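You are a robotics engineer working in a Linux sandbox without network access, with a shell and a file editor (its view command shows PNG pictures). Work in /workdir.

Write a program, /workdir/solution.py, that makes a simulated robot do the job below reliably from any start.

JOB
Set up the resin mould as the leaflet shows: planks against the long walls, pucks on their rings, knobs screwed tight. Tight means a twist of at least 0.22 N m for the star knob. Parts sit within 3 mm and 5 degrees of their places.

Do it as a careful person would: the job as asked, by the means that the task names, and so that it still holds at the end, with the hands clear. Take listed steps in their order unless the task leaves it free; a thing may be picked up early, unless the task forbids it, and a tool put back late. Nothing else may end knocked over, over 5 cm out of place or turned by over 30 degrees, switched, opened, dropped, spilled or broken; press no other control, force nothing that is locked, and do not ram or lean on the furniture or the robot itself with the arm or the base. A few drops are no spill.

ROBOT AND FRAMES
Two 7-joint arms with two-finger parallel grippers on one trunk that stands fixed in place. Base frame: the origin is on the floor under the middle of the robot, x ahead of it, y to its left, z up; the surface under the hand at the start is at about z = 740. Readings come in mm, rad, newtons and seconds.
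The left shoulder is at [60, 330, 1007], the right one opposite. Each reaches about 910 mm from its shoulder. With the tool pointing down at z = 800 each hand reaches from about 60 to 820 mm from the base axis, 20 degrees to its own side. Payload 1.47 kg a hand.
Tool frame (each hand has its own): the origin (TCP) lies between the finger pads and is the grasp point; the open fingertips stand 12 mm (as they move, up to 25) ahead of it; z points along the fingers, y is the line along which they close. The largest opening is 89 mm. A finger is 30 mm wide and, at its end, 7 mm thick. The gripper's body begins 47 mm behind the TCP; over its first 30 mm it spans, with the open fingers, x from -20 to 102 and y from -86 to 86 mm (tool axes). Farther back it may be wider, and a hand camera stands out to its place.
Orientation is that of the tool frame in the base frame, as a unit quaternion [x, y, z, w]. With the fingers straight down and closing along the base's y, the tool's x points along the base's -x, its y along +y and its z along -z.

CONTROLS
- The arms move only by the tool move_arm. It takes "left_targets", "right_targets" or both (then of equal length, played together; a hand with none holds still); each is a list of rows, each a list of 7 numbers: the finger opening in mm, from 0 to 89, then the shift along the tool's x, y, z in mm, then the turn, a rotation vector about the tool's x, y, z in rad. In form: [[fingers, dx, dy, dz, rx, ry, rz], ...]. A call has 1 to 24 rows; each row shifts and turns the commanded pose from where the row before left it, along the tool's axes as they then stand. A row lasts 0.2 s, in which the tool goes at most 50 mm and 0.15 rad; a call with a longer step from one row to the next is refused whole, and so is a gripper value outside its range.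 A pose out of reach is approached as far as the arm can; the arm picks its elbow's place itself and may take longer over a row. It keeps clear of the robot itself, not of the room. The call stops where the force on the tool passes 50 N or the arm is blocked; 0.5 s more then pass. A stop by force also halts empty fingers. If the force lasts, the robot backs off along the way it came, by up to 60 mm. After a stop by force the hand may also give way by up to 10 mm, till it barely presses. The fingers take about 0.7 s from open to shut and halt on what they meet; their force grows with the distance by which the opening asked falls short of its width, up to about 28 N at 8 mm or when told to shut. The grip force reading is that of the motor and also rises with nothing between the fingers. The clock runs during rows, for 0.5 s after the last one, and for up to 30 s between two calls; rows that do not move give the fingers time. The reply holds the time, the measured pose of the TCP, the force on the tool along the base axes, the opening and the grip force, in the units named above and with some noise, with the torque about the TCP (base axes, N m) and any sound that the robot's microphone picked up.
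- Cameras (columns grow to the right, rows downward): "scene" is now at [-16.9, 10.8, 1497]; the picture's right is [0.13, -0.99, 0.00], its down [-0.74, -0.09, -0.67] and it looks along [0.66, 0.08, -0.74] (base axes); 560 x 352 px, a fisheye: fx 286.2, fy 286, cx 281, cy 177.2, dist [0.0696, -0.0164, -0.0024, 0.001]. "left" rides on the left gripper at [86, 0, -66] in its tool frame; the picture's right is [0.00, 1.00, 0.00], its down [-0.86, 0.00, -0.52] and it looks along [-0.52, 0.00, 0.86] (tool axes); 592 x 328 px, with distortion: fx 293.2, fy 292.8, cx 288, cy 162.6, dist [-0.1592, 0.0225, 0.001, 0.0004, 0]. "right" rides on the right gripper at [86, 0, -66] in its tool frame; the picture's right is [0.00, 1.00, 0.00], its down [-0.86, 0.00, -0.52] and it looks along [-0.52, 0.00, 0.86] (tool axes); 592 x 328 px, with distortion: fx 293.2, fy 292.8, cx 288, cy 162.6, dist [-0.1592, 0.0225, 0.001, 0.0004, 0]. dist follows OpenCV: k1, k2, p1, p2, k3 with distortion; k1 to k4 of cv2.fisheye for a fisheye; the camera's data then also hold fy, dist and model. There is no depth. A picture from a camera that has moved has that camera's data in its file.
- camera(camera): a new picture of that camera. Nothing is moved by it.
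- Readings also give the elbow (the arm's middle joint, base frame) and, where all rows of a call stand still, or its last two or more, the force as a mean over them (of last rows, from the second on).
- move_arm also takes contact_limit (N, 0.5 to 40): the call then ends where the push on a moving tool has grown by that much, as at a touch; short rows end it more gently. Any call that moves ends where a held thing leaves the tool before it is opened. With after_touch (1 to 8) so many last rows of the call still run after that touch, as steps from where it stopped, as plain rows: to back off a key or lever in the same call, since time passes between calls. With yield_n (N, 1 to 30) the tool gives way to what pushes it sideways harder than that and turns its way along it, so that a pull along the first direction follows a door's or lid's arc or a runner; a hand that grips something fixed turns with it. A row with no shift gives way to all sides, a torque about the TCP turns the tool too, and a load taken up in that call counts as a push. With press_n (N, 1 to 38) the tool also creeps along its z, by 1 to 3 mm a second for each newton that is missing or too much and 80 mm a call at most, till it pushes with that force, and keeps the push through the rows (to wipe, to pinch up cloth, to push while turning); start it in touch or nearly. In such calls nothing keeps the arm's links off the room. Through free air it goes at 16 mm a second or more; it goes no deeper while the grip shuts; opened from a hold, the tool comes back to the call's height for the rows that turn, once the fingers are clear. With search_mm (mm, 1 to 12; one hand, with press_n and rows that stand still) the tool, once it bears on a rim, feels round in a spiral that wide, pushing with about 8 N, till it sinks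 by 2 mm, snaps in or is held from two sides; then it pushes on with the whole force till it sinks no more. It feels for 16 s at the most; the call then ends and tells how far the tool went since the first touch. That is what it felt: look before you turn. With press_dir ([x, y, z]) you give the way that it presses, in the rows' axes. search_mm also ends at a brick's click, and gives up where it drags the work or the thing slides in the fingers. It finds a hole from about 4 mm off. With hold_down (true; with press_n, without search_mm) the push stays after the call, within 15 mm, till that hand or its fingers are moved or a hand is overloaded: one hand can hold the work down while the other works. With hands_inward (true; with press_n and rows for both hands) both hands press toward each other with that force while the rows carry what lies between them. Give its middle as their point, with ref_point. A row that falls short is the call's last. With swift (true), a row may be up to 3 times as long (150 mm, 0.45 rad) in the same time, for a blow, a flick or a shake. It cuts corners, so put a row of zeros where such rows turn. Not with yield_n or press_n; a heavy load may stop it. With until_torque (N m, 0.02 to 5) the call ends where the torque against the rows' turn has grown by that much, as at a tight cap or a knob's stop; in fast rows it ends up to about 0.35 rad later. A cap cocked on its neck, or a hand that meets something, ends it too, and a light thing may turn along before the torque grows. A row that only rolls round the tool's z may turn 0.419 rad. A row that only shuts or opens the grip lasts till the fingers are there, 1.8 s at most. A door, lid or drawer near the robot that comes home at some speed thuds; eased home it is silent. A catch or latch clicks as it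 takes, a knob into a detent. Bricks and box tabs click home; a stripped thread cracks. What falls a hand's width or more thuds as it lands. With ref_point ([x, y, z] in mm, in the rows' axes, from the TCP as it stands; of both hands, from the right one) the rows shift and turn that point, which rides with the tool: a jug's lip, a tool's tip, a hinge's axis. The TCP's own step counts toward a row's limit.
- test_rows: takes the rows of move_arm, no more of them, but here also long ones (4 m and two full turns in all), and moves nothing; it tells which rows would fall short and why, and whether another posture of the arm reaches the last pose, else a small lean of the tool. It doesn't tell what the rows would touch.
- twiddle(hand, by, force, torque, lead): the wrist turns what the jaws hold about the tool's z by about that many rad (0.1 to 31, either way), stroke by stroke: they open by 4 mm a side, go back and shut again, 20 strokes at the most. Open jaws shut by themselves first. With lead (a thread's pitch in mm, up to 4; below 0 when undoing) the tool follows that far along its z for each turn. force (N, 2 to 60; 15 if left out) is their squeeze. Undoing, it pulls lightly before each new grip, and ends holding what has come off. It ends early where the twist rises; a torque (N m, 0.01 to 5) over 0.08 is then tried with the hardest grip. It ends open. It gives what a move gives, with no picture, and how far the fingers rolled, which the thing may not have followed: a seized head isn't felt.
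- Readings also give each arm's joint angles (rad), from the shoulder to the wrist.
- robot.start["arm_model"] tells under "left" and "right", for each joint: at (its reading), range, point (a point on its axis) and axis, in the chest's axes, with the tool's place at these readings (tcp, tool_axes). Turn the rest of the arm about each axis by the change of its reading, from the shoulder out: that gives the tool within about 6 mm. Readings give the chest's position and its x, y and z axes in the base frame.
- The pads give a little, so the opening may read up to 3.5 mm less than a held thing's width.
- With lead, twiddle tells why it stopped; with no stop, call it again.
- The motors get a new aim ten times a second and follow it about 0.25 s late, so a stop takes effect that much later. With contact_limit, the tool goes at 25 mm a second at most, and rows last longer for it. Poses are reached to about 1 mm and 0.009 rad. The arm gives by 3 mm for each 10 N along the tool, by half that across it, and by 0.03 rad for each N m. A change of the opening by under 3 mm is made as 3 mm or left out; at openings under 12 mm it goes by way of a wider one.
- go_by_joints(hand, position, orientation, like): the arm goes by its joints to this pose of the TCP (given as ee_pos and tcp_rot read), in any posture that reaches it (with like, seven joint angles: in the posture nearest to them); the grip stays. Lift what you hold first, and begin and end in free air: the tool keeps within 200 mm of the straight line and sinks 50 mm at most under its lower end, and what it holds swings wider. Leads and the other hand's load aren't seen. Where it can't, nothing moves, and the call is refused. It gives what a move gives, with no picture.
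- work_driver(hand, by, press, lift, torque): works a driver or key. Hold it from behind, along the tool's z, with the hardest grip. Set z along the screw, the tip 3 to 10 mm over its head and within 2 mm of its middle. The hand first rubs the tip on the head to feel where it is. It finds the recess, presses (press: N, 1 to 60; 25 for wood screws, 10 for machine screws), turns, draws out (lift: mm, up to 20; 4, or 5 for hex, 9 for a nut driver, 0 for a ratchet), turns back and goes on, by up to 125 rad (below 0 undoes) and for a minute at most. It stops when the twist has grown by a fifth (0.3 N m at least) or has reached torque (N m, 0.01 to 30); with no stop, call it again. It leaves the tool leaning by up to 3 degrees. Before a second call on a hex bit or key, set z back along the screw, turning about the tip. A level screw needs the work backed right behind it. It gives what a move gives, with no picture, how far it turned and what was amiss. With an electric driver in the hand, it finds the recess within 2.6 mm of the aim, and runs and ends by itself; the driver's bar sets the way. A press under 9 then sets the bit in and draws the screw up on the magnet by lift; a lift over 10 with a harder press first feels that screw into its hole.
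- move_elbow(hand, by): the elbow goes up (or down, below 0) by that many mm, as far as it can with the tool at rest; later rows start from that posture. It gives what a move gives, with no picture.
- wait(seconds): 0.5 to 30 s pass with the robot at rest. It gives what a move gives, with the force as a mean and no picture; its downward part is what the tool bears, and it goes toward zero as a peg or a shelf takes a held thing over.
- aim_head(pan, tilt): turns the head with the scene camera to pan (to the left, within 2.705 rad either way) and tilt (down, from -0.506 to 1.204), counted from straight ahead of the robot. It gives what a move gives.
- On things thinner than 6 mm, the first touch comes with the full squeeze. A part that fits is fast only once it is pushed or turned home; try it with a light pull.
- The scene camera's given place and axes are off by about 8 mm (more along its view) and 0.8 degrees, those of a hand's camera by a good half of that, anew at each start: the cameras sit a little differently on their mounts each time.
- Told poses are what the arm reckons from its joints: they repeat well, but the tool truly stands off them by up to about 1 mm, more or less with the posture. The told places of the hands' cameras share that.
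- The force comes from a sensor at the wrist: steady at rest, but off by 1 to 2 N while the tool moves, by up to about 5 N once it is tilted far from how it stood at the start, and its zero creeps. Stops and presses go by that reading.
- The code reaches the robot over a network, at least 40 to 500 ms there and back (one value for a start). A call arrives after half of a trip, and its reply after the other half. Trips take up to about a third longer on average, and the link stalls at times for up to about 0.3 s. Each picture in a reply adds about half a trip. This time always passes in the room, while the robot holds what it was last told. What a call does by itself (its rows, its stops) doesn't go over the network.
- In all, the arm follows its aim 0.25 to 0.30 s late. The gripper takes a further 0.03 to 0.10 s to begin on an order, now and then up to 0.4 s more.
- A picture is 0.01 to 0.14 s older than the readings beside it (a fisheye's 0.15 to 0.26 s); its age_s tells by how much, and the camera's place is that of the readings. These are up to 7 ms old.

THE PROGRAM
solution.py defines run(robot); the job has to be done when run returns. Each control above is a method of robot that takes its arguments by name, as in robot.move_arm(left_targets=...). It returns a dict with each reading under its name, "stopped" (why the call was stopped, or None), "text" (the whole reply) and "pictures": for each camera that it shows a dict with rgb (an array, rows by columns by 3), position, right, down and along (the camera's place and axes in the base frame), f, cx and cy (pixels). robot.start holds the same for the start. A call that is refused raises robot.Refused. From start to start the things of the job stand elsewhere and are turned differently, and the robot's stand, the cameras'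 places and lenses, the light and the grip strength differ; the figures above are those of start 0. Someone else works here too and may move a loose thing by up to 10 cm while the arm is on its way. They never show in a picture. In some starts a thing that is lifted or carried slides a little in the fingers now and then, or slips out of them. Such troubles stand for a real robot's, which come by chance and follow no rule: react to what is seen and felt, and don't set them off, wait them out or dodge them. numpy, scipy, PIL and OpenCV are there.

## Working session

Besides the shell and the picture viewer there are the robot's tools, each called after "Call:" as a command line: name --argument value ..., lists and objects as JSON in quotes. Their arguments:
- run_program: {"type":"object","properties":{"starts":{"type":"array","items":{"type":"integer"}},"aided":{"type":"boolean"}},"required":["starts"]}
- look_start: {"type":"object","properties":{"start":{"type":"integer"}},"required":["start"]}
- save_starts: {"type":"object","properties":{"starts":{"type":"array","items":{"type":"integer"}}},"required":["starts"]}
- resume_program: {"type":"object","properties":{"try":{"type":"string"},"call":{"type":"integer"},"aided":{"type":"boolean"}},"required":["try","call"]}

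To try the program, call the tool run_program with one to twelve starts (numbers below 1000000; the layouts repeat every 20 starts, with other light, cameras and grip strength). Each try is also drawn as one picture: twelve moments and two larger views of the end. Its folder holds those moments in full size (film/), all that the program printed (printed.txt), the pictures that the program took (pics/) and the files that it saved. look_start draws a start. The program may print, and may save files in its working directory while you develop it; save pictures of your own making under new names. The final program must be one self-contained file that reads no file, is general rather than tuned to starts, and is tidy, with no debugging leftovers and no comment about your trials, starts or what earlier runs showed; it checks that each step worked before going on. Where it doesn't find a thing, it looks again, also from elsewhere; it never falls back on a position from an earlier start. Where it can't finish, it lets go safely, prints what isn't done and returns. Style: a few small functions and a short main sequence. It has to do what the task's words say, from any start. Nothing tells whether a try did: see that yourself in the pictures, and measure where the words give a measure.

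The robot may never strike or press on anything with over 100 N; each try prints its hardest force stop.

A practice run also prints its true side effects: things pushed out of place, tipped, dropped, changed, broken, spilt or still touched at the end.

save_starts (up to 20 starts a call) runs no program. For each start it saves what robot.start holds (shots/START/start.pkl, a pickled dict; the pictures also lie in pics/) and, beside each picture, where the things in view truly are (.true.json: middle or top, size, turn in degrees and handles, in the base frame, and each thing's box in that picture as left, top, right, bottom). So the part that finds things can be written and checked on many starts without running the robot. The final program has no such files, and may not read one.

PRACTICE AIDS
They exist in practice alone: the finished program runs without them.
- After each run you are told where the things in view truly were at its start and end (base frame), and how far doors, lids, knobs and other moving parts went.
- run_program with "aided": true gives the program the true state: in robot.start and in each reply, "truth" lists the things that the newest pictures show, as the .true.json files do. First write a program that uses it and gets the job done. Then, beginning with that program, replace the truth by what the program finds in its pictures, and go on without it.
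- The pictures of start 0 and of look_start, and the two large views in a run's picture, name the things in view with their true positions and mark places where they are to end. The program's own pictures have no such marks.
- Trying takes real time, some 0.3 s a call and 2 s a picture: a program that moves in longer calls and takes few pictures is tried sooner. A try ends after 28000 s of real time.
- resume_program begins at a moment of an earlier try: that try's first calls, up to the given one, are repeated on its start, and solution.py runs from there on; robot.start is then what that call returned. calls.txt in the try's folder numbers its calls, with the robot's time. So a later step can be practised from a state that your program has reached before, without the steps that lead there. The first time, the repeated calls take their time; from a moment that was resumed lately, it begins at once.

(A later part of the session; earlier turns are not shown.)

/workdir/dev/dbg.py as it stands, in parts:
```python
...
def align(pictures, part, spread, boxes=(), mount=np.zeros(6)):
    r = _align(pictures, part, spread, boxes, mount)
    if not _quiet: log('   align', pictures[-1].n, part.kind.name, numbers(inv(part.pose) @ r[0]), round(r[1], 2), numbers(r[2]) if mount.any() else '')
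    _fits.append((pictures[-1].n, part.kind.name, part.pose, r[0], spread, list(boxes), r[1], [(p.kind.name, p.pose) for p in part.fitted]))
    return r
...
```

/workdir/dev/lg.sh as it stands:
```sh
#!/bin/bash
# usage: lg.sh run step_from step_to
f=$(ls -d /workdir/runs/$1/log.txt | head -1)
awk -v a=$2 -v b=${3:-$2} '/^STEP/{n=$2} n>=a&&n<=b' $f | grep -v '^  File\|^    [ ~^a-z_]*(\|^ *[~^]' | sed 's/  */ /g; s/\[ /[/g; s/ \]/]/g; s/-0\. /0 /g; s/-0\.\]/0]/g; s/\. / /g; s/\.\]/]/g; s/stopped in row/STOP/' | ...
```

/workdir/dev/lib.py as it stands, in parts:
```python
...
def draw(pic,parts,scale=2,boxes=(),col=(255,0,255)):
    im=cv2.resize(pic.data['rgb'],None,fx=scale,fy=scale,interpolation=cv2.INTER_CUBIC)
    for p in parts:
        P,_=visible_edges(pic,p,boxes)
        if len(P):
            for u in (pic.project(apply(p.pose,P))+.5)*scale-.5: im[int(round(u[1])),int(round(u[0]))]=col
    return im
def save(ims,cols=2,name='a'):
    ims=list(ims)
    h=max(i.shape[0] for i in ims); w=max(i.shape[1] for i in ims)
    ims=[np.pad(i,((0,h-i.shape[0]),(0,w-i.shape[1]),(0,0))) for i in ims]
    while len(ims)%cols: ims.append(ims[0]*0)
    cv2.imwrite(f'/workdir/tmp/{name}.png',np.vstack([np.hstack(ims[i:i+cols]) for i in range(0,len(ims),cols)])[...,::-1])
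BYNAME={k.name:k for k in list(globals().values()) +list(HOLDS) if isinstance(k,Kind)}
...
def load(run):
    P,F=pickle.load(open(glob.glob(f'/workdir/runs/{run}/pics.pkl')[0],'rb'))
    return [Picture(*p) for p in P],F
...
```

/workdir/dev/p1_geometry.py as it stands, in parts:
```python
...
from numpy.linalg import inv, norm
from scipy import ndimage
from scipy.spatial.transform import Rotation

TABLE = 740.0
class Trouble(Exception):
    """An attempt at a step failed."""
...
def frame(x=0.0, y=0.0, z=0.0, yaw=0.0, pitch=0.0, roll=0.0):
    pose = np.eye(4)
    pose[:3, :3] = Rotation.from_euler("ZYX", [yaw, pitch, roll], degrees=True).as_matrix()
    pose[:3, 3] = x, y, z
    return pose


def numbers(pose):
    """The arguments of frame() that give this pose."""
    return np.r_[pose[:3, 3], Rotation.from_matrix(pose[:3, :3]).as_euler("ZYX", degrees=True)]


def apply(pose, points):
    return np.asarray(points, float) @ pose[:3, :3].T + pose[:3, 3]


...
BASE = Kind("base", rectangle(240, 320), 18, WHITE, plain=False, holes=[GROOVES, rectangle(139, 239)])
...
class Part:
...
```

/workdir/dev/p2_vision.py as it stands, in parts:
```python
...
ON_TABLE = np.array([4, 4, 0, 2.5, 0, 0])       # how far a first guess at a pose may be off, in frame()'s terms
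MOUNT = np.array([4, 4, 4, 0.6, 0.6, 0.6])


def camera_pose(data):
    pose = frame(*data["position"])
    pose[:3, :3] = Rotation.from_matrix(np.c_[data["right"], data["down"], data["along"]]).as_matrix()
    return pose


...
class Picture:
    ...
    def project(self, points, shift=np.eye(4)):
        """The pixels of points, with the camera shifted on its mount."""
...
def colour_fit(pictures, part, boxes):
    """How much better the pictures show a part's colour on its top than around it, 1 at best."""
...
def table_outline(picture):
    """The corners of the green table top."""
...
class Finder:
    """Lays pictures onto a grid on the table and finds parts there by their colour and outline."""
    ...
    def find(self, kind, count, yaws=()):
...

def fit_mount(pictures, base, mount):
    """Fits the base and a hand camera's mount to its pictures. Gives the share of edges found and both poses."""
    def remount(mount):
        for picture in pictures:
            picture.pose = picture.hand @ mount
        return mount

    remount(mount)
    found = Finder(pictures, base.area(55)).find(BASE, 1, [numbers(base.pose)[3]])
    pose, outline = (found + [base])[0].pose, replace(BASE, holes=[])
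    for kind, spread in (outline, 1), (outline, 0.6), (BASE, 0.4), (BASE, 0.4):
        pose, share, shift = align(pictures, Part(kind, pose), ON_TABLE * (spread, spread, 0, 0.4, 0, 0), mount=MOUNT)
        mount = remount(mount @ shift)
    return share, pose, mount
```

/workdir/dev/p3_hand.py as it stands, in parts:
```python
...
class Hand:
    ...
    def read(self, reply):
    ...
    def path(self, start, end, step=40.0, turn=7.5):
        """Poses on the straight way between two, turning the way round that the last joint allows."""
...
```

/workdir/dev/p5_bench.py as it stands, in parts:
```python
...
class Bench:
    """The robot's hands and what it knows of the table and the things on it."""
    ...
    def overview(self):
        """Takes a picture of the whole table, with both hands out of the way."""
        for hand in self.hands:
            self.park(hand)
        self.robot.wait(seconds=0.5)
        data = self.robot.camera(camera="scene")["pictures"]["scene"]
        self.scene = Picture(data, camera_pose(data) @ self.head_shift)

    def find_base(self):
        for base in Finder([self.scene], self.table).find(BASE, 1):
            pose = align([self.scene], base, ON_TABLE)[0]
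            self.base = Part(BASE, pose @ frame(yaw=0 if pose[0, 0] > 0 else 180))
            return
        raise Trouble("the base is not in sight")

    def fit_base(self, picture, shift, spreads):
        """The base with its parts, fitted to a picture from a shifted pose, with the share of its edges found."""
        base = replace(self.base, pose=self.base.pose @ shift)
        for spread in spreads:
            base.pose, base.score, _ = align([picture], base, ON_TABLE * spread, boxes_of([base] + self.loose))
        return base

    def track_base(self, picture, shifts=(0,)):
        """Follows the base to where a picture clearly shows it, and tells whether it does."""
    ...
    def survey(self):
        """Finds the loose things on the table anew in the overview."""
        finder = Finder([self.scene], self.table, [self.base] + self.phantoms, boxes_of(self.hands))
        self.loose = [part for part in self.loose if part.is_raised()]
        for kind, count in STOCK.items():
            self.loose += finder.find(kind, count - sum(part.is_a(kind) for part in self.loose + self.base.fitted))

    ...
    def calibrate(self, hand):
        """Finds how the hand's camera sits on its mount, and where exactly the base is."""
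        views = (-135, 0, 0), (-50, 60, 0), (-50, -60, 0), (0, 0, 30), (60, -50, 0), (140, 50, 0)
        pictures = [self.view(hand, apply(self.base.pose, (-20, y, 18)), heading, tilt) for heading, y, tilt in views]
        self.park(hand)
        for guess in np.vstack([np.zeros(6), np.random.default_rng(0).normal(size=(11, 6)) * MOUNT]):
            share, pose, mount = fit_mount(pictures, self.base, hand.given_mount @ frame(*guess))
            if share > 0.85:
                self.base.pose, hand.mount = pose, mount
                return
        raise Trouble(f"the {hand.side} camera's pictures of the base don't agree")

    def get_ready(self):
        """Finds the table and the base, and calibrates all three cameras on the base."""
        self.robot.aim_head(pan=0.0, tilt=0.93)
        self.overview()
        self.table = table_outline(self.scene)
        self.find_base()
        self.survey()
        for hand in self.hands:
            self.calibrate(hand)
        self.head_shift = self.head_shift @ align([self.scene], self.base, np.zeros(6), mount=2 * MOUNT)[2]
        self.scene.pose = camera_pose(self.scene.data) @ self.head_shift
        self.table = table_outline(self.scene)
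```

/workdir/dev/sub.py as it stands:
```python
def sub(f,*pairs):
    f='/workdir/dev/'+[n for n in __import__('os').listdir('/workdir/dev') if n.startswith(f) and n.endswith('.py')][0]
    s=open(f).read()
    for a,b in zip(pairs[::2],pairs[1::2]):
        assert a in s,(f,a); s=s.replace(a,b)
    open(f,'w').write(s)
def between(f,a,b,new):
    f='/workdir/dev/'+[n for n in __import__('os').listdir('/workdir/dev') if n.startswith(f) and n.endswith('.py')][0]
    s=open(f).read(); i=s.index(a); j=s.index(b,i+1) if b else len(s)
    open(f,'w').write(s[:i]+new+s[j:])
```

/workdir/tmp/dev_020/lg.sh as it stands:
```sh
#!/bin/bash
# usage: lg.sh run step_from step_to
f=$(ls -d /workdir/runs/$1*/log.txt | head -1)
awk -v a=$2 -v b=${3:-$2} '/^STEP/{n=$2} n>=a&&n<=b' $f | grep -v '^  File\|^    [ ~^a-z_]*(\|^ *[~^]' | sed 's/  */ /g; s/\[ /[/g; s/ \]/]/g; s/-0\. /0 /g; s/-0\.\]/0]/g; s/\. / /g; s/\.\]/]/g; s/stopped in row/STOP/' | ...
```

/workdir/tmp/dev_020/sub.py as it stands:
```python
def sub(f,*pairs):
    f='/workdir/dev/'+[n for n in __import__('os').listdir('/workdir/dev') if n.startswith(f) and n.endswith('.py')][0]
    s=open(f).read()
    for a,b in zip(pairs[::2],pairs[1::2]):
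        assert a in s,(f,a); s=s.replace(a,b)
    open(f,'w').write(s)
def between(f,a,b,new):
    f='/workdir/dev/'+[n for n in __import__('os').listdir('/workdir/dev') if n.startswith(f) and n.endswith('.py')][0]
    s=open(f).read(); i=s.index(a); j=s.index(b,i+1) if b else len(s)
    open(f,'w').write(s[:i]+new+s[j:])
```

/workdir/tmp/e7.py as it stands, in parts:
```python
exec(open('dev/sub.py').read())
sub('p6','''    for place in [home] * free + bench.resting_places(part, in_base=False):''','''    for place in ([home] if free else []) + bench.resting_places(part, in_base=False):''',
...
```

```bash
cd /workdir; cat > dev/t22.py <<'E'
exec(open('dev/lib.py').read())
P,F=load('023_start1')
raw=pickle.load(open('runs/023_start1/pics.pkl','rb'))[0]
f=[f for f in F if f[0]==0]
print([numbers(x[3]) for x in f])
pic=Picture(raw[0][0],camera_pose(raw[0][0]))
a=draw(pic,[Part(BASE,f[0][3])],3); b=draw(pic,[Part(BASE,f[1][3])],3)
pic.pose=raw[13][1]; c=draw(pic,[Part(BASE,f[1][3])],3)
save([x[150:650,500:1200] for x in (a,b,c)],2)
E
python3 dev/t22.py
```

```text
[array([655.33, -30.25, 740.  , 174.74,   0.  ,  -0.  ]), array([640.66, -43.17, 740.  ,  -5.78,  -0.  ,   0.  ])]
```

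View /workdir/tmp/a.png

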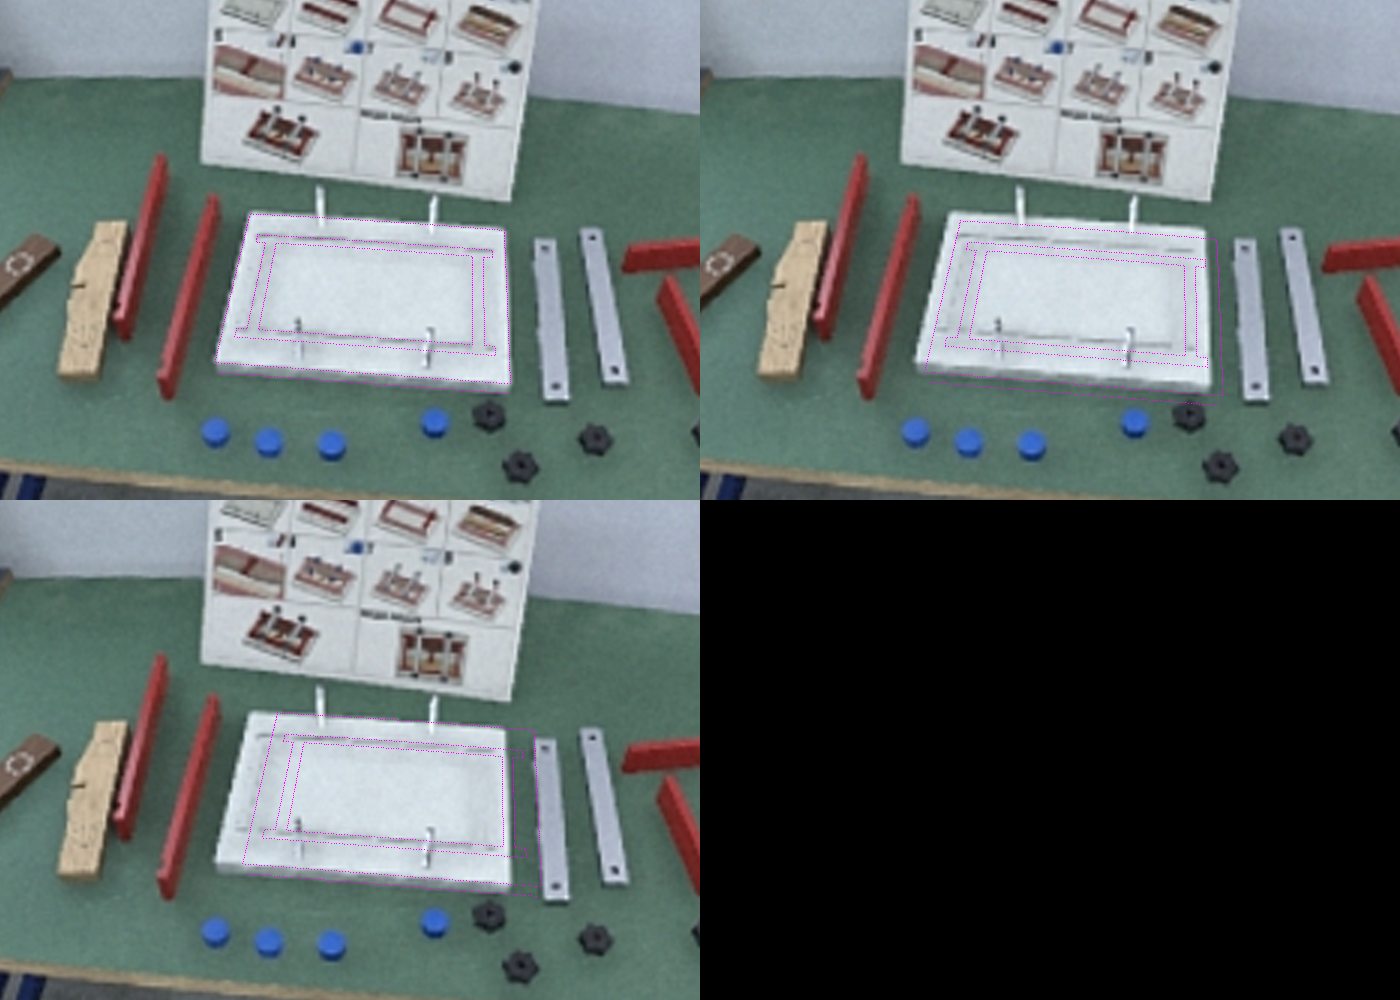

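```bash
cd /workdir; cat > tmp/e.py <<'E'
exec(open('dev/sub.py').read())
sub('p1','from scipy import ndimage\n','from scipy import ndimage\nfrom scipy.optimize import least_squares\n')
sub('p2','def fit_mount(','''def fit_head(scene, seen, base):
    """The shift of the head's camera that puts the base, as seen through it, at its measured pose."""
    corners = np.c_[BASE.outline, np.full(4, BASE.height)]
    pixels = scene.project(apply(seen, corners))

    def errors(shift):
        return np.r_[(scene.project(apply(base, corners), frame(*shift)) - pixels).ravel(), shift / MOUNT / 4]

    return frame(*least_squares(errors, np.zeros(6)).x)


def fit_mount(''')
between('p5','    def find_base(self):','    def fit_base','''    def find_base(self):
        for base in Finder([self.scene], self.table).find(BASE, 1):
            guesses = [base.pose @ frame(x, y) for x, y in product((-10, 0, 10), repeat=2)]
            fits = [Part(BASE, *align([self.scene], Part(BASE, pose), ON_TABLE)[:2]) for pose in guesses]
            pose = max(fits, key=lambda fit: fit.score + colour_fit([self.scene], fit, [])).pose
            self.base = Part(BASE, pose @ frame(yaw=0 if pose[0, 0] > 0 else 180))
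            return
        raise Trouble("the base is not in sight")

''')
between('p5','        self.survey()\n        for hand in self.hands:\n            self.calibrate','        self.scene.pose = camera','''        self.survey()
        seen = self.base.pose
        for hand in self.hands:
            self.calibrate(hand)
        self.head_shift = fit_head(self.scene, seen, self.base.pose)
''')
E
python3 tmp/e.py; tail -16 dev/p5*; ls runs/*/truth.pkl | wc -l; ls runs/*/states.pkl | tr '\n' ' '
```

```text
                return
        raise Trouble(f"the {hand.side} camera's pictures of the base don't agree")

    def get_ready(self):
        """Finds the table and the base, and calibrates all three cameras on the base."""
        self.robot.aim_head(pan=0.0, tilt=0.93)
        self.overview()
        self.table = table_outline(self.scene)
        self.find_base()
        self.survey()
        seen = self.base.pose
        for hand in self.hands:
            self.calibrate(hand)
        self.head_shift = fit_head(self.scene, seen, self.base.pose)
        self.scene.pose = camera_pose(self.scene.data) @ self.head_shift
        self.table = table_outline(self.scene)
13
runs/013_start0/states.pkl runs/013_start4/states.pkl runs/014_start10/states.pkl runs/014_start8/states.pkl runs/015_start10/states.pkl runs/015_start8/states.pkl runs/016_start10/states.pkl runs/016_start8/states.pkl runs/017_start0/states.pkl runs/018_start0/states.pkl runs/019_start0/states.pkl runs/020_start15/states.pkl runs/020_start2/states.pkl runs/020_start7/states.pkl runs/020_start9/states.pkl runs/021_start11/states.pkl runs/021_start19/states.pkl runs/022_start16/states.pkl runs/022_start18/states.pkl runs/023_start1/states.pkl runs/023_start12/states.pkl runs/023_start13/states.pkl runs/023_start5/states.pkl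 
```

```bash
cd /workdir; cat > tmp/e.py <<'E'
exec(open('dev/sub.py').read())
sub('p5','''            self.base = Part(BASE, pose @ frame(yaw=0 if pose[0, 0] > 0 else 180))
            return
''','''            return pose @ frame(yaw=0 if pose[0, 0] > 0 else 180)
''','''    def find_base(self):
''','''    def find_base(self):
        """The pose of the empty base in the overview."""
''','''        self.find_base()
        self.survey()
        seen = self.base.pose
''','''        self.base = Part(BASE, self.find_base())
        self.survey()
''','''        self.head_shift = fit_head(self.scene, seen, self.base.pose)
''','''        self.overview()
        self.head_shift = self.head_shift @ fit_head(self.scene, self.find_base(), self.base.pose)
''')
E
python3 tmp/e.py; cat > dev/t22.py <<'E'
exec(open('dev/lib.py').read())
import os
for run in sys.argv[1:]:
    raw,F=pickle.load(open(f'runs/{run}/pics.pkl','rb')); S=pickle.load(open(f'runs/{run}/states.pkl','rb'))
    if 1 not in S or raw[0][2] is not None: continue
    b=Bench.__new__(Bench); b.scene=Picture(raw[0][0],camera_pose(raw[0][0])); b.table=table_outline(b.scene); b.loose=[]; b.phantoms=[]; b.hands=[]
    t=time.time(); seen=b.find_base(); true=S[1][2]; sh=fit_head(b.scene,seen,true); t=time.time()-t
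    out=[]
    for s in (S[1][3],sh):
        b.scene.pose=camera_pose(raw[0][0])@s; b.base=Part(BASE,true); b.table=table_outline(b.scene); b.loose=[]; b.survey()
        T=pickle.load(open(f'runs/{run}/truth.pkl','rb'))[0][1] if os.path.exists(f'runs/{run}/truth.pkl') else []
        e=[min(norm(p.pose[:2,3]-np.array(x['centre'][:2])) for p in b.loose) for x in T if 'base' not in x['name'] and 'leaf' not in x['name']]
        out.append('%.1f/%.1f'%(np.mean(e),max(e)) if e else '-')
    last=max(k for k in S if k<=17); ov=[r for r in raw if r[2] is None][-1]
    print(run,numbers(inv(true)@seen)[[0,1,3]].round(1),'shift',numbers(sh).round(1),'old/new',out,'%.1fs'%t,flush=True)
E
python3 dev/t22.py 013_start0 013_start4 014_start10 014_start8 020_start15 020_start2 020_start7 020_start9 & python3 dev/t22.py 021_start11 021_start19 022_start16 022_start18 023_start1 023_start5 023_start12 023_start13; wait
```

```text
021_start11 [10.7 20.7  0.5] shift [ 5.   4.9 -6.4  0.3  0.8 -0.3] old/new ['1.9/5.1', '4.8/10.4'] 2.7s
013_start0 [-5.3  1.9  0.3] shift [ 0.1 -1.8  2.7  0.3  0.2  0.1] old/new ['-', '-'] 3.2s
021_start19 [ 8.3 -6.3 -0.4] shift [-1.8  3.4 -4.6 -0.3 -0.3 -0.2] old/new ['2.4/6.4', '4.8/9.2'] 2.9s
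013_start4 [ 3.7 14.  -0.1] shift [ 5.   1.9 -2.6 -0.2  0.5 -0.1] old/new ['-', '-'] 2.6s
022_start16 [9.9 9.5 0. ] shift [ 2.5  4.2 -5.2 -0.   0.3 -0.3] old/new ['3.8/8.1', '4.8/14.6'] 2.4s
020_start15 [ -2.5 -13.3  -0.5] shift [-2.8 -1.6  2.1 -0.4 -0.5  0.1] old/new ['9.5/115.2', '10.0/116.2'] 3.2s
020_start2 [10.9 14.9  0.1] shift [ 4.7  5.1 -6.9  0.1  0.5 -0.3] old/new ['2.8/9.4', '3.8/7.6'] 2.0s
022_start18 [-11.    4.5   0.3] shift [ 1.3 -3.9  5.6  0.2  0.3  0.3] old/new ['3.1/10.0', '13.7/21.0'] 2.9s
023_start1 [14.6 15.   0.5] shift [ 2.7  6.2 -8.1  0.4  0.6 -0.4] old/new ['37.4/109.8', '2.8/5.8'] 2.5s
020_start7 [ 4.3 11.1  0. ] shift [ 3.6  1.9 -1.8 -0.   0.4 -0.2] old/new ['2.9/9.2', '4.2/9.2'] 2.9s
020_start9 [-3.6 12.7  0.6] shift [ 2.5 -0.8  1.   0.5  0.6  0.1] old/new ['12.5/155.6', '13.1/152.6'] 2.6s
023_start5 [ 0.1 -0.9  0.3] shift [-1.3 -0.1 -0.   0.3  0.   0. ] old/new ['2.6/7.6', '4.1/8.5'] 2.9s
023_start12 [ 4.  15.6  0.2] shift [ 4.8  1.8 -1.4  0.1  0.6 -0.2] old/new ['17.4/166.0', '17.9/163.2'] 1.4s
023_start13 [-11.7   3.5   0.5] shift [ 0.5 -4.5  6.2  0.4  0.2  0.3] old/new ['2.9/10.4', '3.9/7.8'] 1.4s
```

```bash
cd /workdir; cat > dev/t22.py <<'E'
exec(open('dev/lib.py').read())
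import os
for run in sys.argv[1:]:
    raw,F=pickle.load(open(f'runs/{run}/pics.pkl','rb')); S=pickle.load(open(f'runs/{run}/states.pkl','rb'))
    b=Bench.__new__(Bench); b.scene=Picture(raw[0][0],camera_pose(raw[0][0])); b.table=table_outline(b.scene); b.loose=[]; b.phantoms=[]; b.hands=[]
    t=time.time(); seen=b.find_base(); true=S[1][2]; t=time.time()-t
    C=camera_pose(raw[0][0]); shifts=[S[1][3]]
    def planar(seen): return inv(C)@true@inv(seen)@C
    for sp in ([4,2,6,0.5,0.8,0.8],[3,1,4,0.3,0.4,0.4]):
        b.scene.pose=C; shifts.append(planar(align([b.scene],Part(BASE,seen),np.array(sp))[0]))
    for sh,m in (planar(seen),MOUNT),(planar(seen),np.array([2,2,8,.2,.2,.4])),(fit_head(b.scene,seen,true),np.array([2,2,8,.2,.2,.4])):
        b.scene.pose=C@sh; shifts.append(sh@align([b.scene],Part(BASE,true),np.zeros(6),mount=m)[2])
    out=[]
    for s in shifts:
        b.scene.pose=C@s; b.base=Part(BASE,true); b.table=table_outline(b.scene); b.loose=[]; b.survey()
        T=pickle.load(open(f'runs/{run}/truth.pkl','rb'))[0][1] if os.path.exists(f'runs/{run}/truth.pkl') else []
        e=[min(norm(p.pose[:2,3]-np.array(x['centre'][:2])) for p in b.loose) for x in T if 'base' not in x['name'] and 'leaf' not in x['name']]
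        e=[x for x in e if x<60]
        out.append('%.1f/%.1f'%(np.mean(e),max(e)) if e else '-')
    print(run,*out,flush=True)
E
python3 dev/t22.py 020_start15 020_start2 020_start7 020_start9 023_start12 023_start13 & python3 dev/t22.py 021_start11 021_start19 022_start16 022_start18 023_start1 023_start5 ; wait
```

```text
021_start11 1.9/5.1 4.8/9.2 6.0/11.2 5.1/10.0 5.6/12.6 4.3/9.0
020_start15 2.4/5.1 2.5/6.4 2.2/5.7 3.2/10.0 2.8/9.9 2.3/6.4
021_start19 2.4/6.4 2.8/7.1 3.3/11.0 2.5/5.7 2.5/8.1 2.8/8.2
020_start2 2.8/9.4 3.1/7.1 3.4/6.7 4.7/9.5 2.8/6.3 2.5/7.3
022_start16 3.8/8.1 3.4/7.1 4.8/9.1 3.4/7.1 2.9/6.3 3.5/9.2
020_start7 2.9/9.2 3.1/10.0 3.2/6.1 2.7/5.0 2.2/4.5 2.6/5.1
020_start9 2.9/7.1 3.6/16.0 3.0/8.1 3.6/7.1 3.1/10.2 2.9/5.4
022_start18 3.1/10.0 10.0/25.0 11.6/23.5 12.9/29.7 6.0/38.0 4.7/26.0
023_start12 2.7/5.4 2.8/7.0 2.9/7.6 2.6/4.2 2.8/5.7 2.6/7.3
023_start1 32.5/38.3 2.9/6.0 3.0/6.3 3.1/8.0 3.2/6.7 2.8/6.1
023_start13 2.9/10.4 3.0/7.1 3.6/8.1 3.8/11.2 2.6/7.3 2.4/7.1
023_start5 2.6/7.6 2.6/7.6 3.0/7.8 3.6/12.4 3.3/8.5 2.6/7.6
```

```bash
cd /workdir; cat > dev/t23.py <<'E'
exec(open('dev/lib.py').read())
ims=[]
for run in ('022_start18','021_start11'):
    raw,F=pickle.load(open(f'runs/{run}/pics.pkl','rb')); S=pickle.load(open(f'runs/{run}/states.pkl','rb'))
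    b=Bench.__new__(Bench); b.scene=Picture(raw[0][0],camera_pose(raw[0][0])); b.table=table_outline(b.scene)
    seen=b.find_base(); true=S[1][2]; print(numbers(S[1][3]))
    u=(b.scene.project(seen[:3,3])*5).astype(int)
    ims.append(draw(b.scene,[Part(BASE,seen)],5)[u[1]-220:u[1]+180,u[0]-340:u[0]+340])
    b.scene.pose=b.scene.pose@S[1][3]
    ims.append(draw(b.scene,[Part(BASE,true)],5)[u[1]-220:u[1]+180,u[0]-340:u[0]+340])
save([cv2.dilate(i*(i[...,1:2]==0),np.ones((2,2)))//2+i//2*1+ (i//2)*(cv2.dilate(i*(i[...,1:2]==0),np.ones((2,2)))==0) for i in ims],2)
E
python3 dev/t23.py
```

```text
[  2.21   1.5  -17.32  -0.07   0.45   0.31]
[ 2.98  0.56  1.64 -0.29  0.93 -0.68]
```

View /workdir/tmp/a.png

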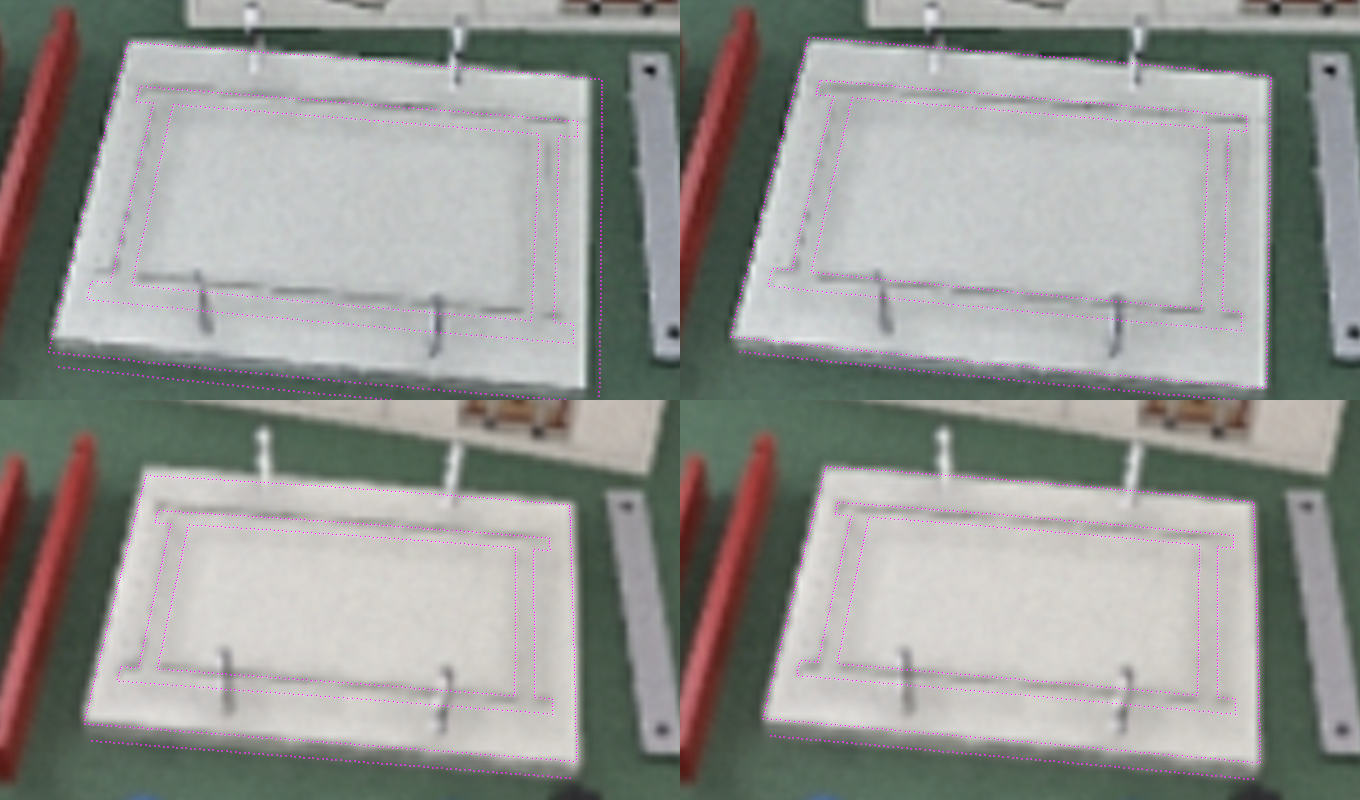

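```bash
cd /workdir; cat > dev/t22.py <<'E'
exec(open('dev/lib.py').read())
import os
for run in sys.argv[1:]:
    raw,F=pickle.load(open(f'runs/{run}/pics.pkl','rb')); S=pickle.load(open(f'runs/{run}/states.pkl','rb'))
    b=Bench.__new__(Bench); b.scene=Picture(raw[0][0],camera_pose(raw[0][0])); b.table=table_outline(b.scene); b.loose=[]; b.phantoms=[]; b.hands=[]
    true=S[1][2]; base=Part(BASE,true)
    C=camera_pose(raw[0][0]); fits=[]; t=time.time()
    for g in np.vstack([np.zeros(6), np.random.default_rng(0).normal(size=(11, 6)) * MOUNT*1.5]):
        b.scene.pose=C@frame(*g)
        _,share,sh=align([b.scene],base,np.zeros(6),mount=2*MOUNT*(1,1,1.5,1,1,1)); b.scene.pose=b.scene.pose@sh
        fits.append((share,colour_fit([b.scene],base,[]),inv(C)@b.scene.pose))
    t=time.time()-t; out=[]
    for share,col,s in sorted(fits,key=lambda f:-f[0]-f[1])[:12:2]:
        b.scene.pose=C@s; b.base=Part(BASE,true); b.table=table_outline(b.scene); b.loose=[]; b.survey()
        T=pickle.load(open(f'runs/{run}/truth.pkl','rb'))[0][1] if os.path.exists(f'runs/{run}/truth.pkl') else []
        e=[min(norm(p.pose[:2,3]-np.array(x['centre'][:2])) for p in b.loose) for x in T if 'base' not in x['name'] and 'leaf' not in x['name']]
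        e=[x for x in e if x<60]
        out.append('%.2f+%.2f:%.1f/%.0f '%(share,col,np.mean(e),max(e)) if e else '-')
    print(run,*out,'%.1fs'%t,flush=True)
E
python3 dev/t22.py 020_start15 020_start2 020_start7 020_start9 023_start12 023_start13 & python3 dev/t22.py 021_start11 021_start19 022_start16 022_start18 023_start1 023_start5 ; wait
```

```text
021_start11 0.72+0.60:2.5/6  0.72+0.59:3.2/6  0.72+0.58:2.9/9  0.72+0.57:2.8/7  0.72+0.57:2.5/8  0.72+0.54:3.1/10  2.6s
020_start15 0.74+0.92:2.7/6  0.73+0.90:2.2/6  0.74+0.89:2.4/6  0.71+0.91:3.2/9  0.72+0.89:3.1/7  0.73+0.88:2.1/7  2.8s
021_start19 0.74+0.91:4.3/30  0.72+0.91:2.1/6  0.72+0.90:2.7/10  0.72+0.90:2.3/6  0.71+0.89:2.5/9  0.59+0.69:35.8/49  2.5s
020_start2 0.76+0.89:3.2/10  0.75+0.89:3.3/9  0.76+0.87:3.9/9  0.74+0.90:2.4/6  0.74+0.89:3.2/8  0.74+0.88:2.9/9  4.1s
022_start16 0.72+0.67:2.9/5  0.71+0.67:3.4/6  0.71+0.66:4.1/10  0.72+0.64:3.2/9  0.71+0.65:3.6/7  0.71+0.60:3.9/9  2.4s
020_start7 0.67+0.94:2.2/7  0.67+0.93:2.5/8  0.66+0.93:2.2/5  0.66+0.93:2.4/7  0.67+0.92:2.9/7  0.66+0.92:2.4/7  2.7s
022_start18 0.75+0.88:6.7/34  0.73+0.88:2.5/5  0.74+0.86:4.2/28  0.73+0.87:2.4/6  0.73+0.68:2.9/9  0.62+0.60:27.9/44  2.0s
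020_start9 0.74+0.94:3.0/8  0.73+0.94:3.0/12  0.75+0.93:2.8/8  0.73+0.94:2.6/5  0.73+0.94:2.8/6  0.72+0.94:2.5/5  2.3s
023_start1 0.72+0.63:3.3/11  0.64+0.41:26.9/31  0.64+0.41:25.8/32  0.65+0.39:26.0/35  0.61+0.16:32.8/40  0.54+0.19:30.6/35  1.9s
023_start12 0.68+0.92:3.0/9  0.66+0.91:1.9/4  0.66+0.91:2.4/7  0.66+0.91:2.3/7  0.66+0.90:3.0/6  0.66+0.89:2.9/6  2.0s
023_start13 0.73+0.63:2.8/5  0.70+0.64:4.2/34  0.71+0.62:2.6/7  0.70+0.62:3.1/22  0.70+0.61:2.3/4  0.70+0.60:3.1/8  1.9s
023_start5 0.67+0.56:3.3/10  0.66+0.56:2.6/8  0.64+0.57:2.4/7  0.66+0.55:2.7/8  0.65+0.56:2.1/7  0.65+0.55:2.7/8  2.6s
```

```bash
cd /workdir; cat > tmp/e.py <<'E'
exec(open('dev/sub.py').read())
sub('p1','from scipy.optimize import least_squares\n','')
between('p2','def fit_head(','def fit_mount(','')
sub('p2','''0.6, 0.6, 0.6])
''','''0.6, 0.6, 0.6])
MOUNT_GUESSES = [frame()] + [frame(*guess) for guess in np.random.default_rng(0).normal(size=(11, 6)) * MOUNT]
''')
between('p5','            guesses = [base.pose','            return pose @','''            pose = align([self.scene], base, ON_TABLE)[0]
''')
sub('p5','''        for guess in np.vstack([np.zeros(6), np.random.default_rng(0).normal(size=(11, 6)) * MOUNT]):
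            share, pose, mount = fit_mount(pictures, self.base, hand.given_mount @ frame(*guess))
''','''        for guess in MOUNT_GUESSES:
            share, pose, mount = fit_mount(pictures, self.base, hand.given_mount @ guess)
''')
between('p5','    def get_ready(self):',None,'''    def calibrate_head(self):
        """Finds how the head's camera sits on its mount, from the base as the hands' cameras have measured it."""
        self.overview()
        scene, fits = self.scene, []
        rough = self.base.pose @ inv(self.find_base()) @ scene.pose
        for guess in MOUNT_GUESSES:
            scene.pose = rough @ guess
            _, share, shift = align([scene], self.base, np.zeros(6), mount=MOUNT * (1, 1, 3, 1, 1, 1))
            scene.pose = scene.pose @ shift
            fits.append((share + colour_fit([scene], self.base, []), scene.pose))
        scene.pose = max(fits, key=lambda fit: fit[0])[1]
        self.head_shift, self.table = inv(camera_pose(scene.data)) @ scene.pose, table_outline(scene)

    def get_ready(self):
        """Finds the table and the base, and calibrates all three cameras on the base."""
        self.robot.aim_head(pan=0.0, tilt=0.93)
        self.overview()
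        self.table = table_outline(self.scene)
        self.base = Part(BASE, self.find_base())
        self.survey()
        for hand in self.hands:
            self.calibrate(hand)
        self.calibrate_head()
''')
E
python3 tmp/e.py; cat > dev/t22.py <<'E'
exec(open('dev/lib.py').read())
import os
Bench.overview=lambda s:None
for run in sys.argv[1:]:
    raw,F=pickle.load(open(f'runs/{run}/pics.pkl','rb')); S=pickle.load(open(f'runs/{run}/states.pkl','rb'))
    b=Bench.__new__(Bench); b.scene=Picture(raw[0][0],camera_pose(raw[0][0])); b.table=table_outline(b.scene); b.loose=[]; b.phantoms=[]; b.hands=[]
    b.base=Part(BASE,S[1][2]); t=time.time(); b.calibrate_head(); t=time.time()-t; b.survey()
    T=pickle.load(open(f'runs/{run}/truth.pkl','rb'))[0][1] if os.path.exists(f'runs/{run}/truth.pkl') else []
    e=sorted((round(min(norm(p.pose[:2,3]-np.array(x['centre'][:2])) for p in b.loose),1),x['name']) for x in T if 'base' not in x['name'] and 'leaf' not in x['name'])
    out=[]
    for k in (3,7,12,17):
        if k not in S: continue
        n=[f[0] for f in F if sum(1 for _ in f[7])==k-1 and f[1]=='base' and raw[f[0]][2] is not None]
        if not n: continue
        i=max(i for i in range(n[0]) if raw[i][2] is None)
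        b.base=Part(BASE,S[k][2],fitted=[Part(BYNAME[a],p) for a,p in S[k][6]]); b.loose=[]
        ok=b.track_base(Picture(raw[i][0],camera_pose(raw[i][0])@b.head_shift),range(-80,81,40))
        out.append((k,bool(ok),numbers(inv(S[k][2])@b.base.pose)[[0,1,3]].round(1).tolist()))
    print(run,'%.1f'%np.median([x[0] for x in e]) if e else '',[(float(a),b) for a,b in e[-2:]],'%.1fs'%t,out,flush=True)
E
python3 dev/t22.py 020_start15 020_start2 020_start7 020_start9 023_start12 023_start13 & python3 dev/t22.py 021_start11 021_start19 022_start16 022_start18 023_start1 023_start5 013_start4 014_start8 014_start10; wait
```

```text
021_start11 3.8 [(5.4, 'short mould wall'), (6.0, 'clamp bar')] 3.1s []
021_start19 3.6 [(8.6, 'dark oak plank'), (9.2, 'clamp bar')] 3.6s []
022_start16 3.2 [(6.0, 'pale oak plank'), (7.6, 'dark oak plank')] 5.2s []
022_start18 3.4 [(7.3, 'dark oak plank'), (39.2, 'clamp bar')] 4.9s []
020_start15 2.5 [(5.8, 'short mould wall'), (118.1, 'bow tie')] 3.4s [(3, True, [0.2, 0.1, -0.4]), (7, True, [0.1, -0.3, -0.3]), (12, True, [-0.5, 0.4, -0.4])]
020_start2 2.0 [(4.0, 'dark oak plank'), (4.5, 'long mould wall')] 3.7s []
023_start1 3.1 [(10.4, 'dark oak plank'), (72.2, 'bow tie')] 3.6s [(3, True, [-0.8, -0.4, 0.4]), (7, True, [-0.6, -33.9, 0.1])]
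020_start7 1.7 [(3.2, 'clamp bar'), (4.0, 'dark oak plank')] 3.5s [(3, True, [-0.3, -0.2, 0.0]), (7, True, [-0.3, -0.9, -0.0]), (12, True, [0.2, -0.4, 0.1]), (17, True, [-0.4, -0.5, 0.1])]
023_start5 3.0 [(7.1, 'short mould wall'), (10.8, 'dark oak plank')] 4.5s [(3, True, [-0.6, 0.6, 0.2]), (7, True, [-1.0, 0.4, 0.0]), (12, True, [-0.3, 1.5, 0.4]), (17, True, [-0.5, 1.0, 0.1])]
020_start9 3.4 [(7.1, 'clamp bar'), (154.6, 'bow tie')] 3.4s [(3, True, [-0.4, 0.9, -0.0]), (7, True, [-0.8, 0.2, -0.2]), (12, True, [-0.6, 0.4, -0.1])]
023_start12 3.0 [(8.1, 'clamp bar'), (168.0, 'bow tie')] 2.3s [(3, True, [-1.0, -1.0, -0.0]), (7, True, [-0.5, 0.3, -0.1]), (12, True, [-1.1, -1.1, -0.1]), (17, True, [-1.1, -1.3, 0.0])]
023_start13 2.2 [(4.1, 'long mould wall'), (5.4, 'dark oak plank')] 1.9s [(3, True, [-0.3, 0.2, 0.1]), (7, True, [-0.6, -0.1, -0.1]), (12, True, [-0.4, -0.0, 0.0]), (17, True, [-0.3, 0.2, -0.2])]Traceback (most recent call last):
  File "/workdir/dev/t22.py", line 13, in <module>
    n=[f[0] for f in F if sum(1 for _ in f[7])==k-1 and f[1]=='base' and raw[f[0]][2] is not None]
                                         ~^^^
IndexError: tuple index out of range
```

```bash
cd /workdir; cat > dev/t23.py <<'E'
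exec(open('dev/lib.py').read())
for run in ('023_start12','020_start9','020_start15','023_start1'):
    S=pickle.load(open(f'runs/{run}/states.pkl','rb'))
    T=pickle.load(open(f'runs/{run}/truth.pkl','rb'))[0][1]
    print(run,[x['centre'] for x in T if 'bow' in x['name']],[[numbers(p)[:2].round().tolist() for n,p in S[k][5] if n=='bow tie'] for k in (1,2,3,4,5,6,7)])
P,F=load('023_start12'); Q,F=load('020_start9')
save([cv2.resize(p.data['rgb'],None,fx=2.4,fy=2.4,interpolation=cv2.INTER_CUBIC)[150:750] for p in (P[0],Q[0])],1)
E
python3 dev/t23.py; dev/lg.sh 023_start12 7 | head -12
```

```text
023_start12 [[577.0, -586.0, 748.0]] [[[288.0, -575.0]], [[353.0, -572.0]], [[494.0, -515.0]], [[494.0, -515.0]], [[353.0, -572.0]], [[575.0, -590.0]], [[575.0, -590.0]]]
020_start9 [[437.0, -429.0, 748.0]] [[[817.0, -417.0]], [[817.0, -432.0]], [[817.0, -432.0]], [[817.0, -432.0]], [[436.0, -429.0]], [[436.0, -429.0]], [[436.0, -429.0]]]
020_start15 [[521.0, -371.0, 748.0]] [[[638.0, -543.0]], [[644.0, -528.0]], [[644.0, -528.0]], [[644.0, -528.0]], [[521.0, -372.0]], [[521.0, -372.0]], [[521.0, -372.0]]]
023_start1 [[549.0, -475.0, 748.0]] [[[750.0, -470.0]], [[731.0, -439.0]], [[731.0, -439.0]], [[731.0, -439.0]], [[746.0, 119.0]], [[746.0, 119.0]], [[550.0, -474.0]]]
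STEP 7 bow tie [0 0] call 235 base [488.1 -144 -5.8]
 236 r 16 [-109.1 -389.1 260 -29.2 0 0] err [1 0.2 1.5 0.1 -0.4 0.2] F [0.3 0.1 -0.2] T [-2 4 0] w 0.0 
TRUE pale oak plank [445.0, -138.0, 768.0] -96.0 tilt 0 rel [-43 2 28]
 way right cost 5.4 grasp [0 0 27.5 0 0 0] goal [0 0 28 0 0 0] slack 61 47 31 True
 240 r 11 [131.8 -434.9 124.5 -109.2 0 0] err [0 -0.7 -0.8 -0.4 -0.1 -0.5] F [-0.2 0.3 -0.5] T [-5 -4 1] w 30.7 
 refine 42 bow tie [132.5 -430.7 0 66.2] moved [4.2 0.6 -4.6] 0.97
 way right cost 4.6 grasp [0 0 27.5 0 0 0] goal [0 0 28 0 0 0] slack 61 47 31 True
 243 r 24 [132.5 -430.7 124.5 66.2 0 0] err [-0.1 0 -0.4 0.3 -0.2 -0.3] F [0.1 0.4 -0.4] T [-6 2 0] w 30.7 
 244 r 2 [132.5 -430.7 54.5 66.2 0 0] err [-0.1 -0.5 1 0.2 -0.1 0.1] F [-0.1 0.3 -0.2] T [-5 -2 0] w 30.7 
 245 r 6 [132.5 -430.7 27.5 66.2 0 0] err [0.6 1.1 -0.6 -0.4 -0.1 0.1] F [0.2 0.3 -0.2] T [-5 3 0] w 30.7 
 246 r 1 [133.1 -429.6 26.9 65.8 -0.1 0.1] err [-0.1 -0.1 0.1 0 0 0] F [0.3 0.2 -0.1] T [-5 3 0] w 18.9 
 247 r 5 [133 -429.7 124 66.2 -0.1 0] err [-0.9 0.1 -0.3 0.1 0.1 0] F [0 -0.1 -0.5] T [1 0 0] w 18.9 
```

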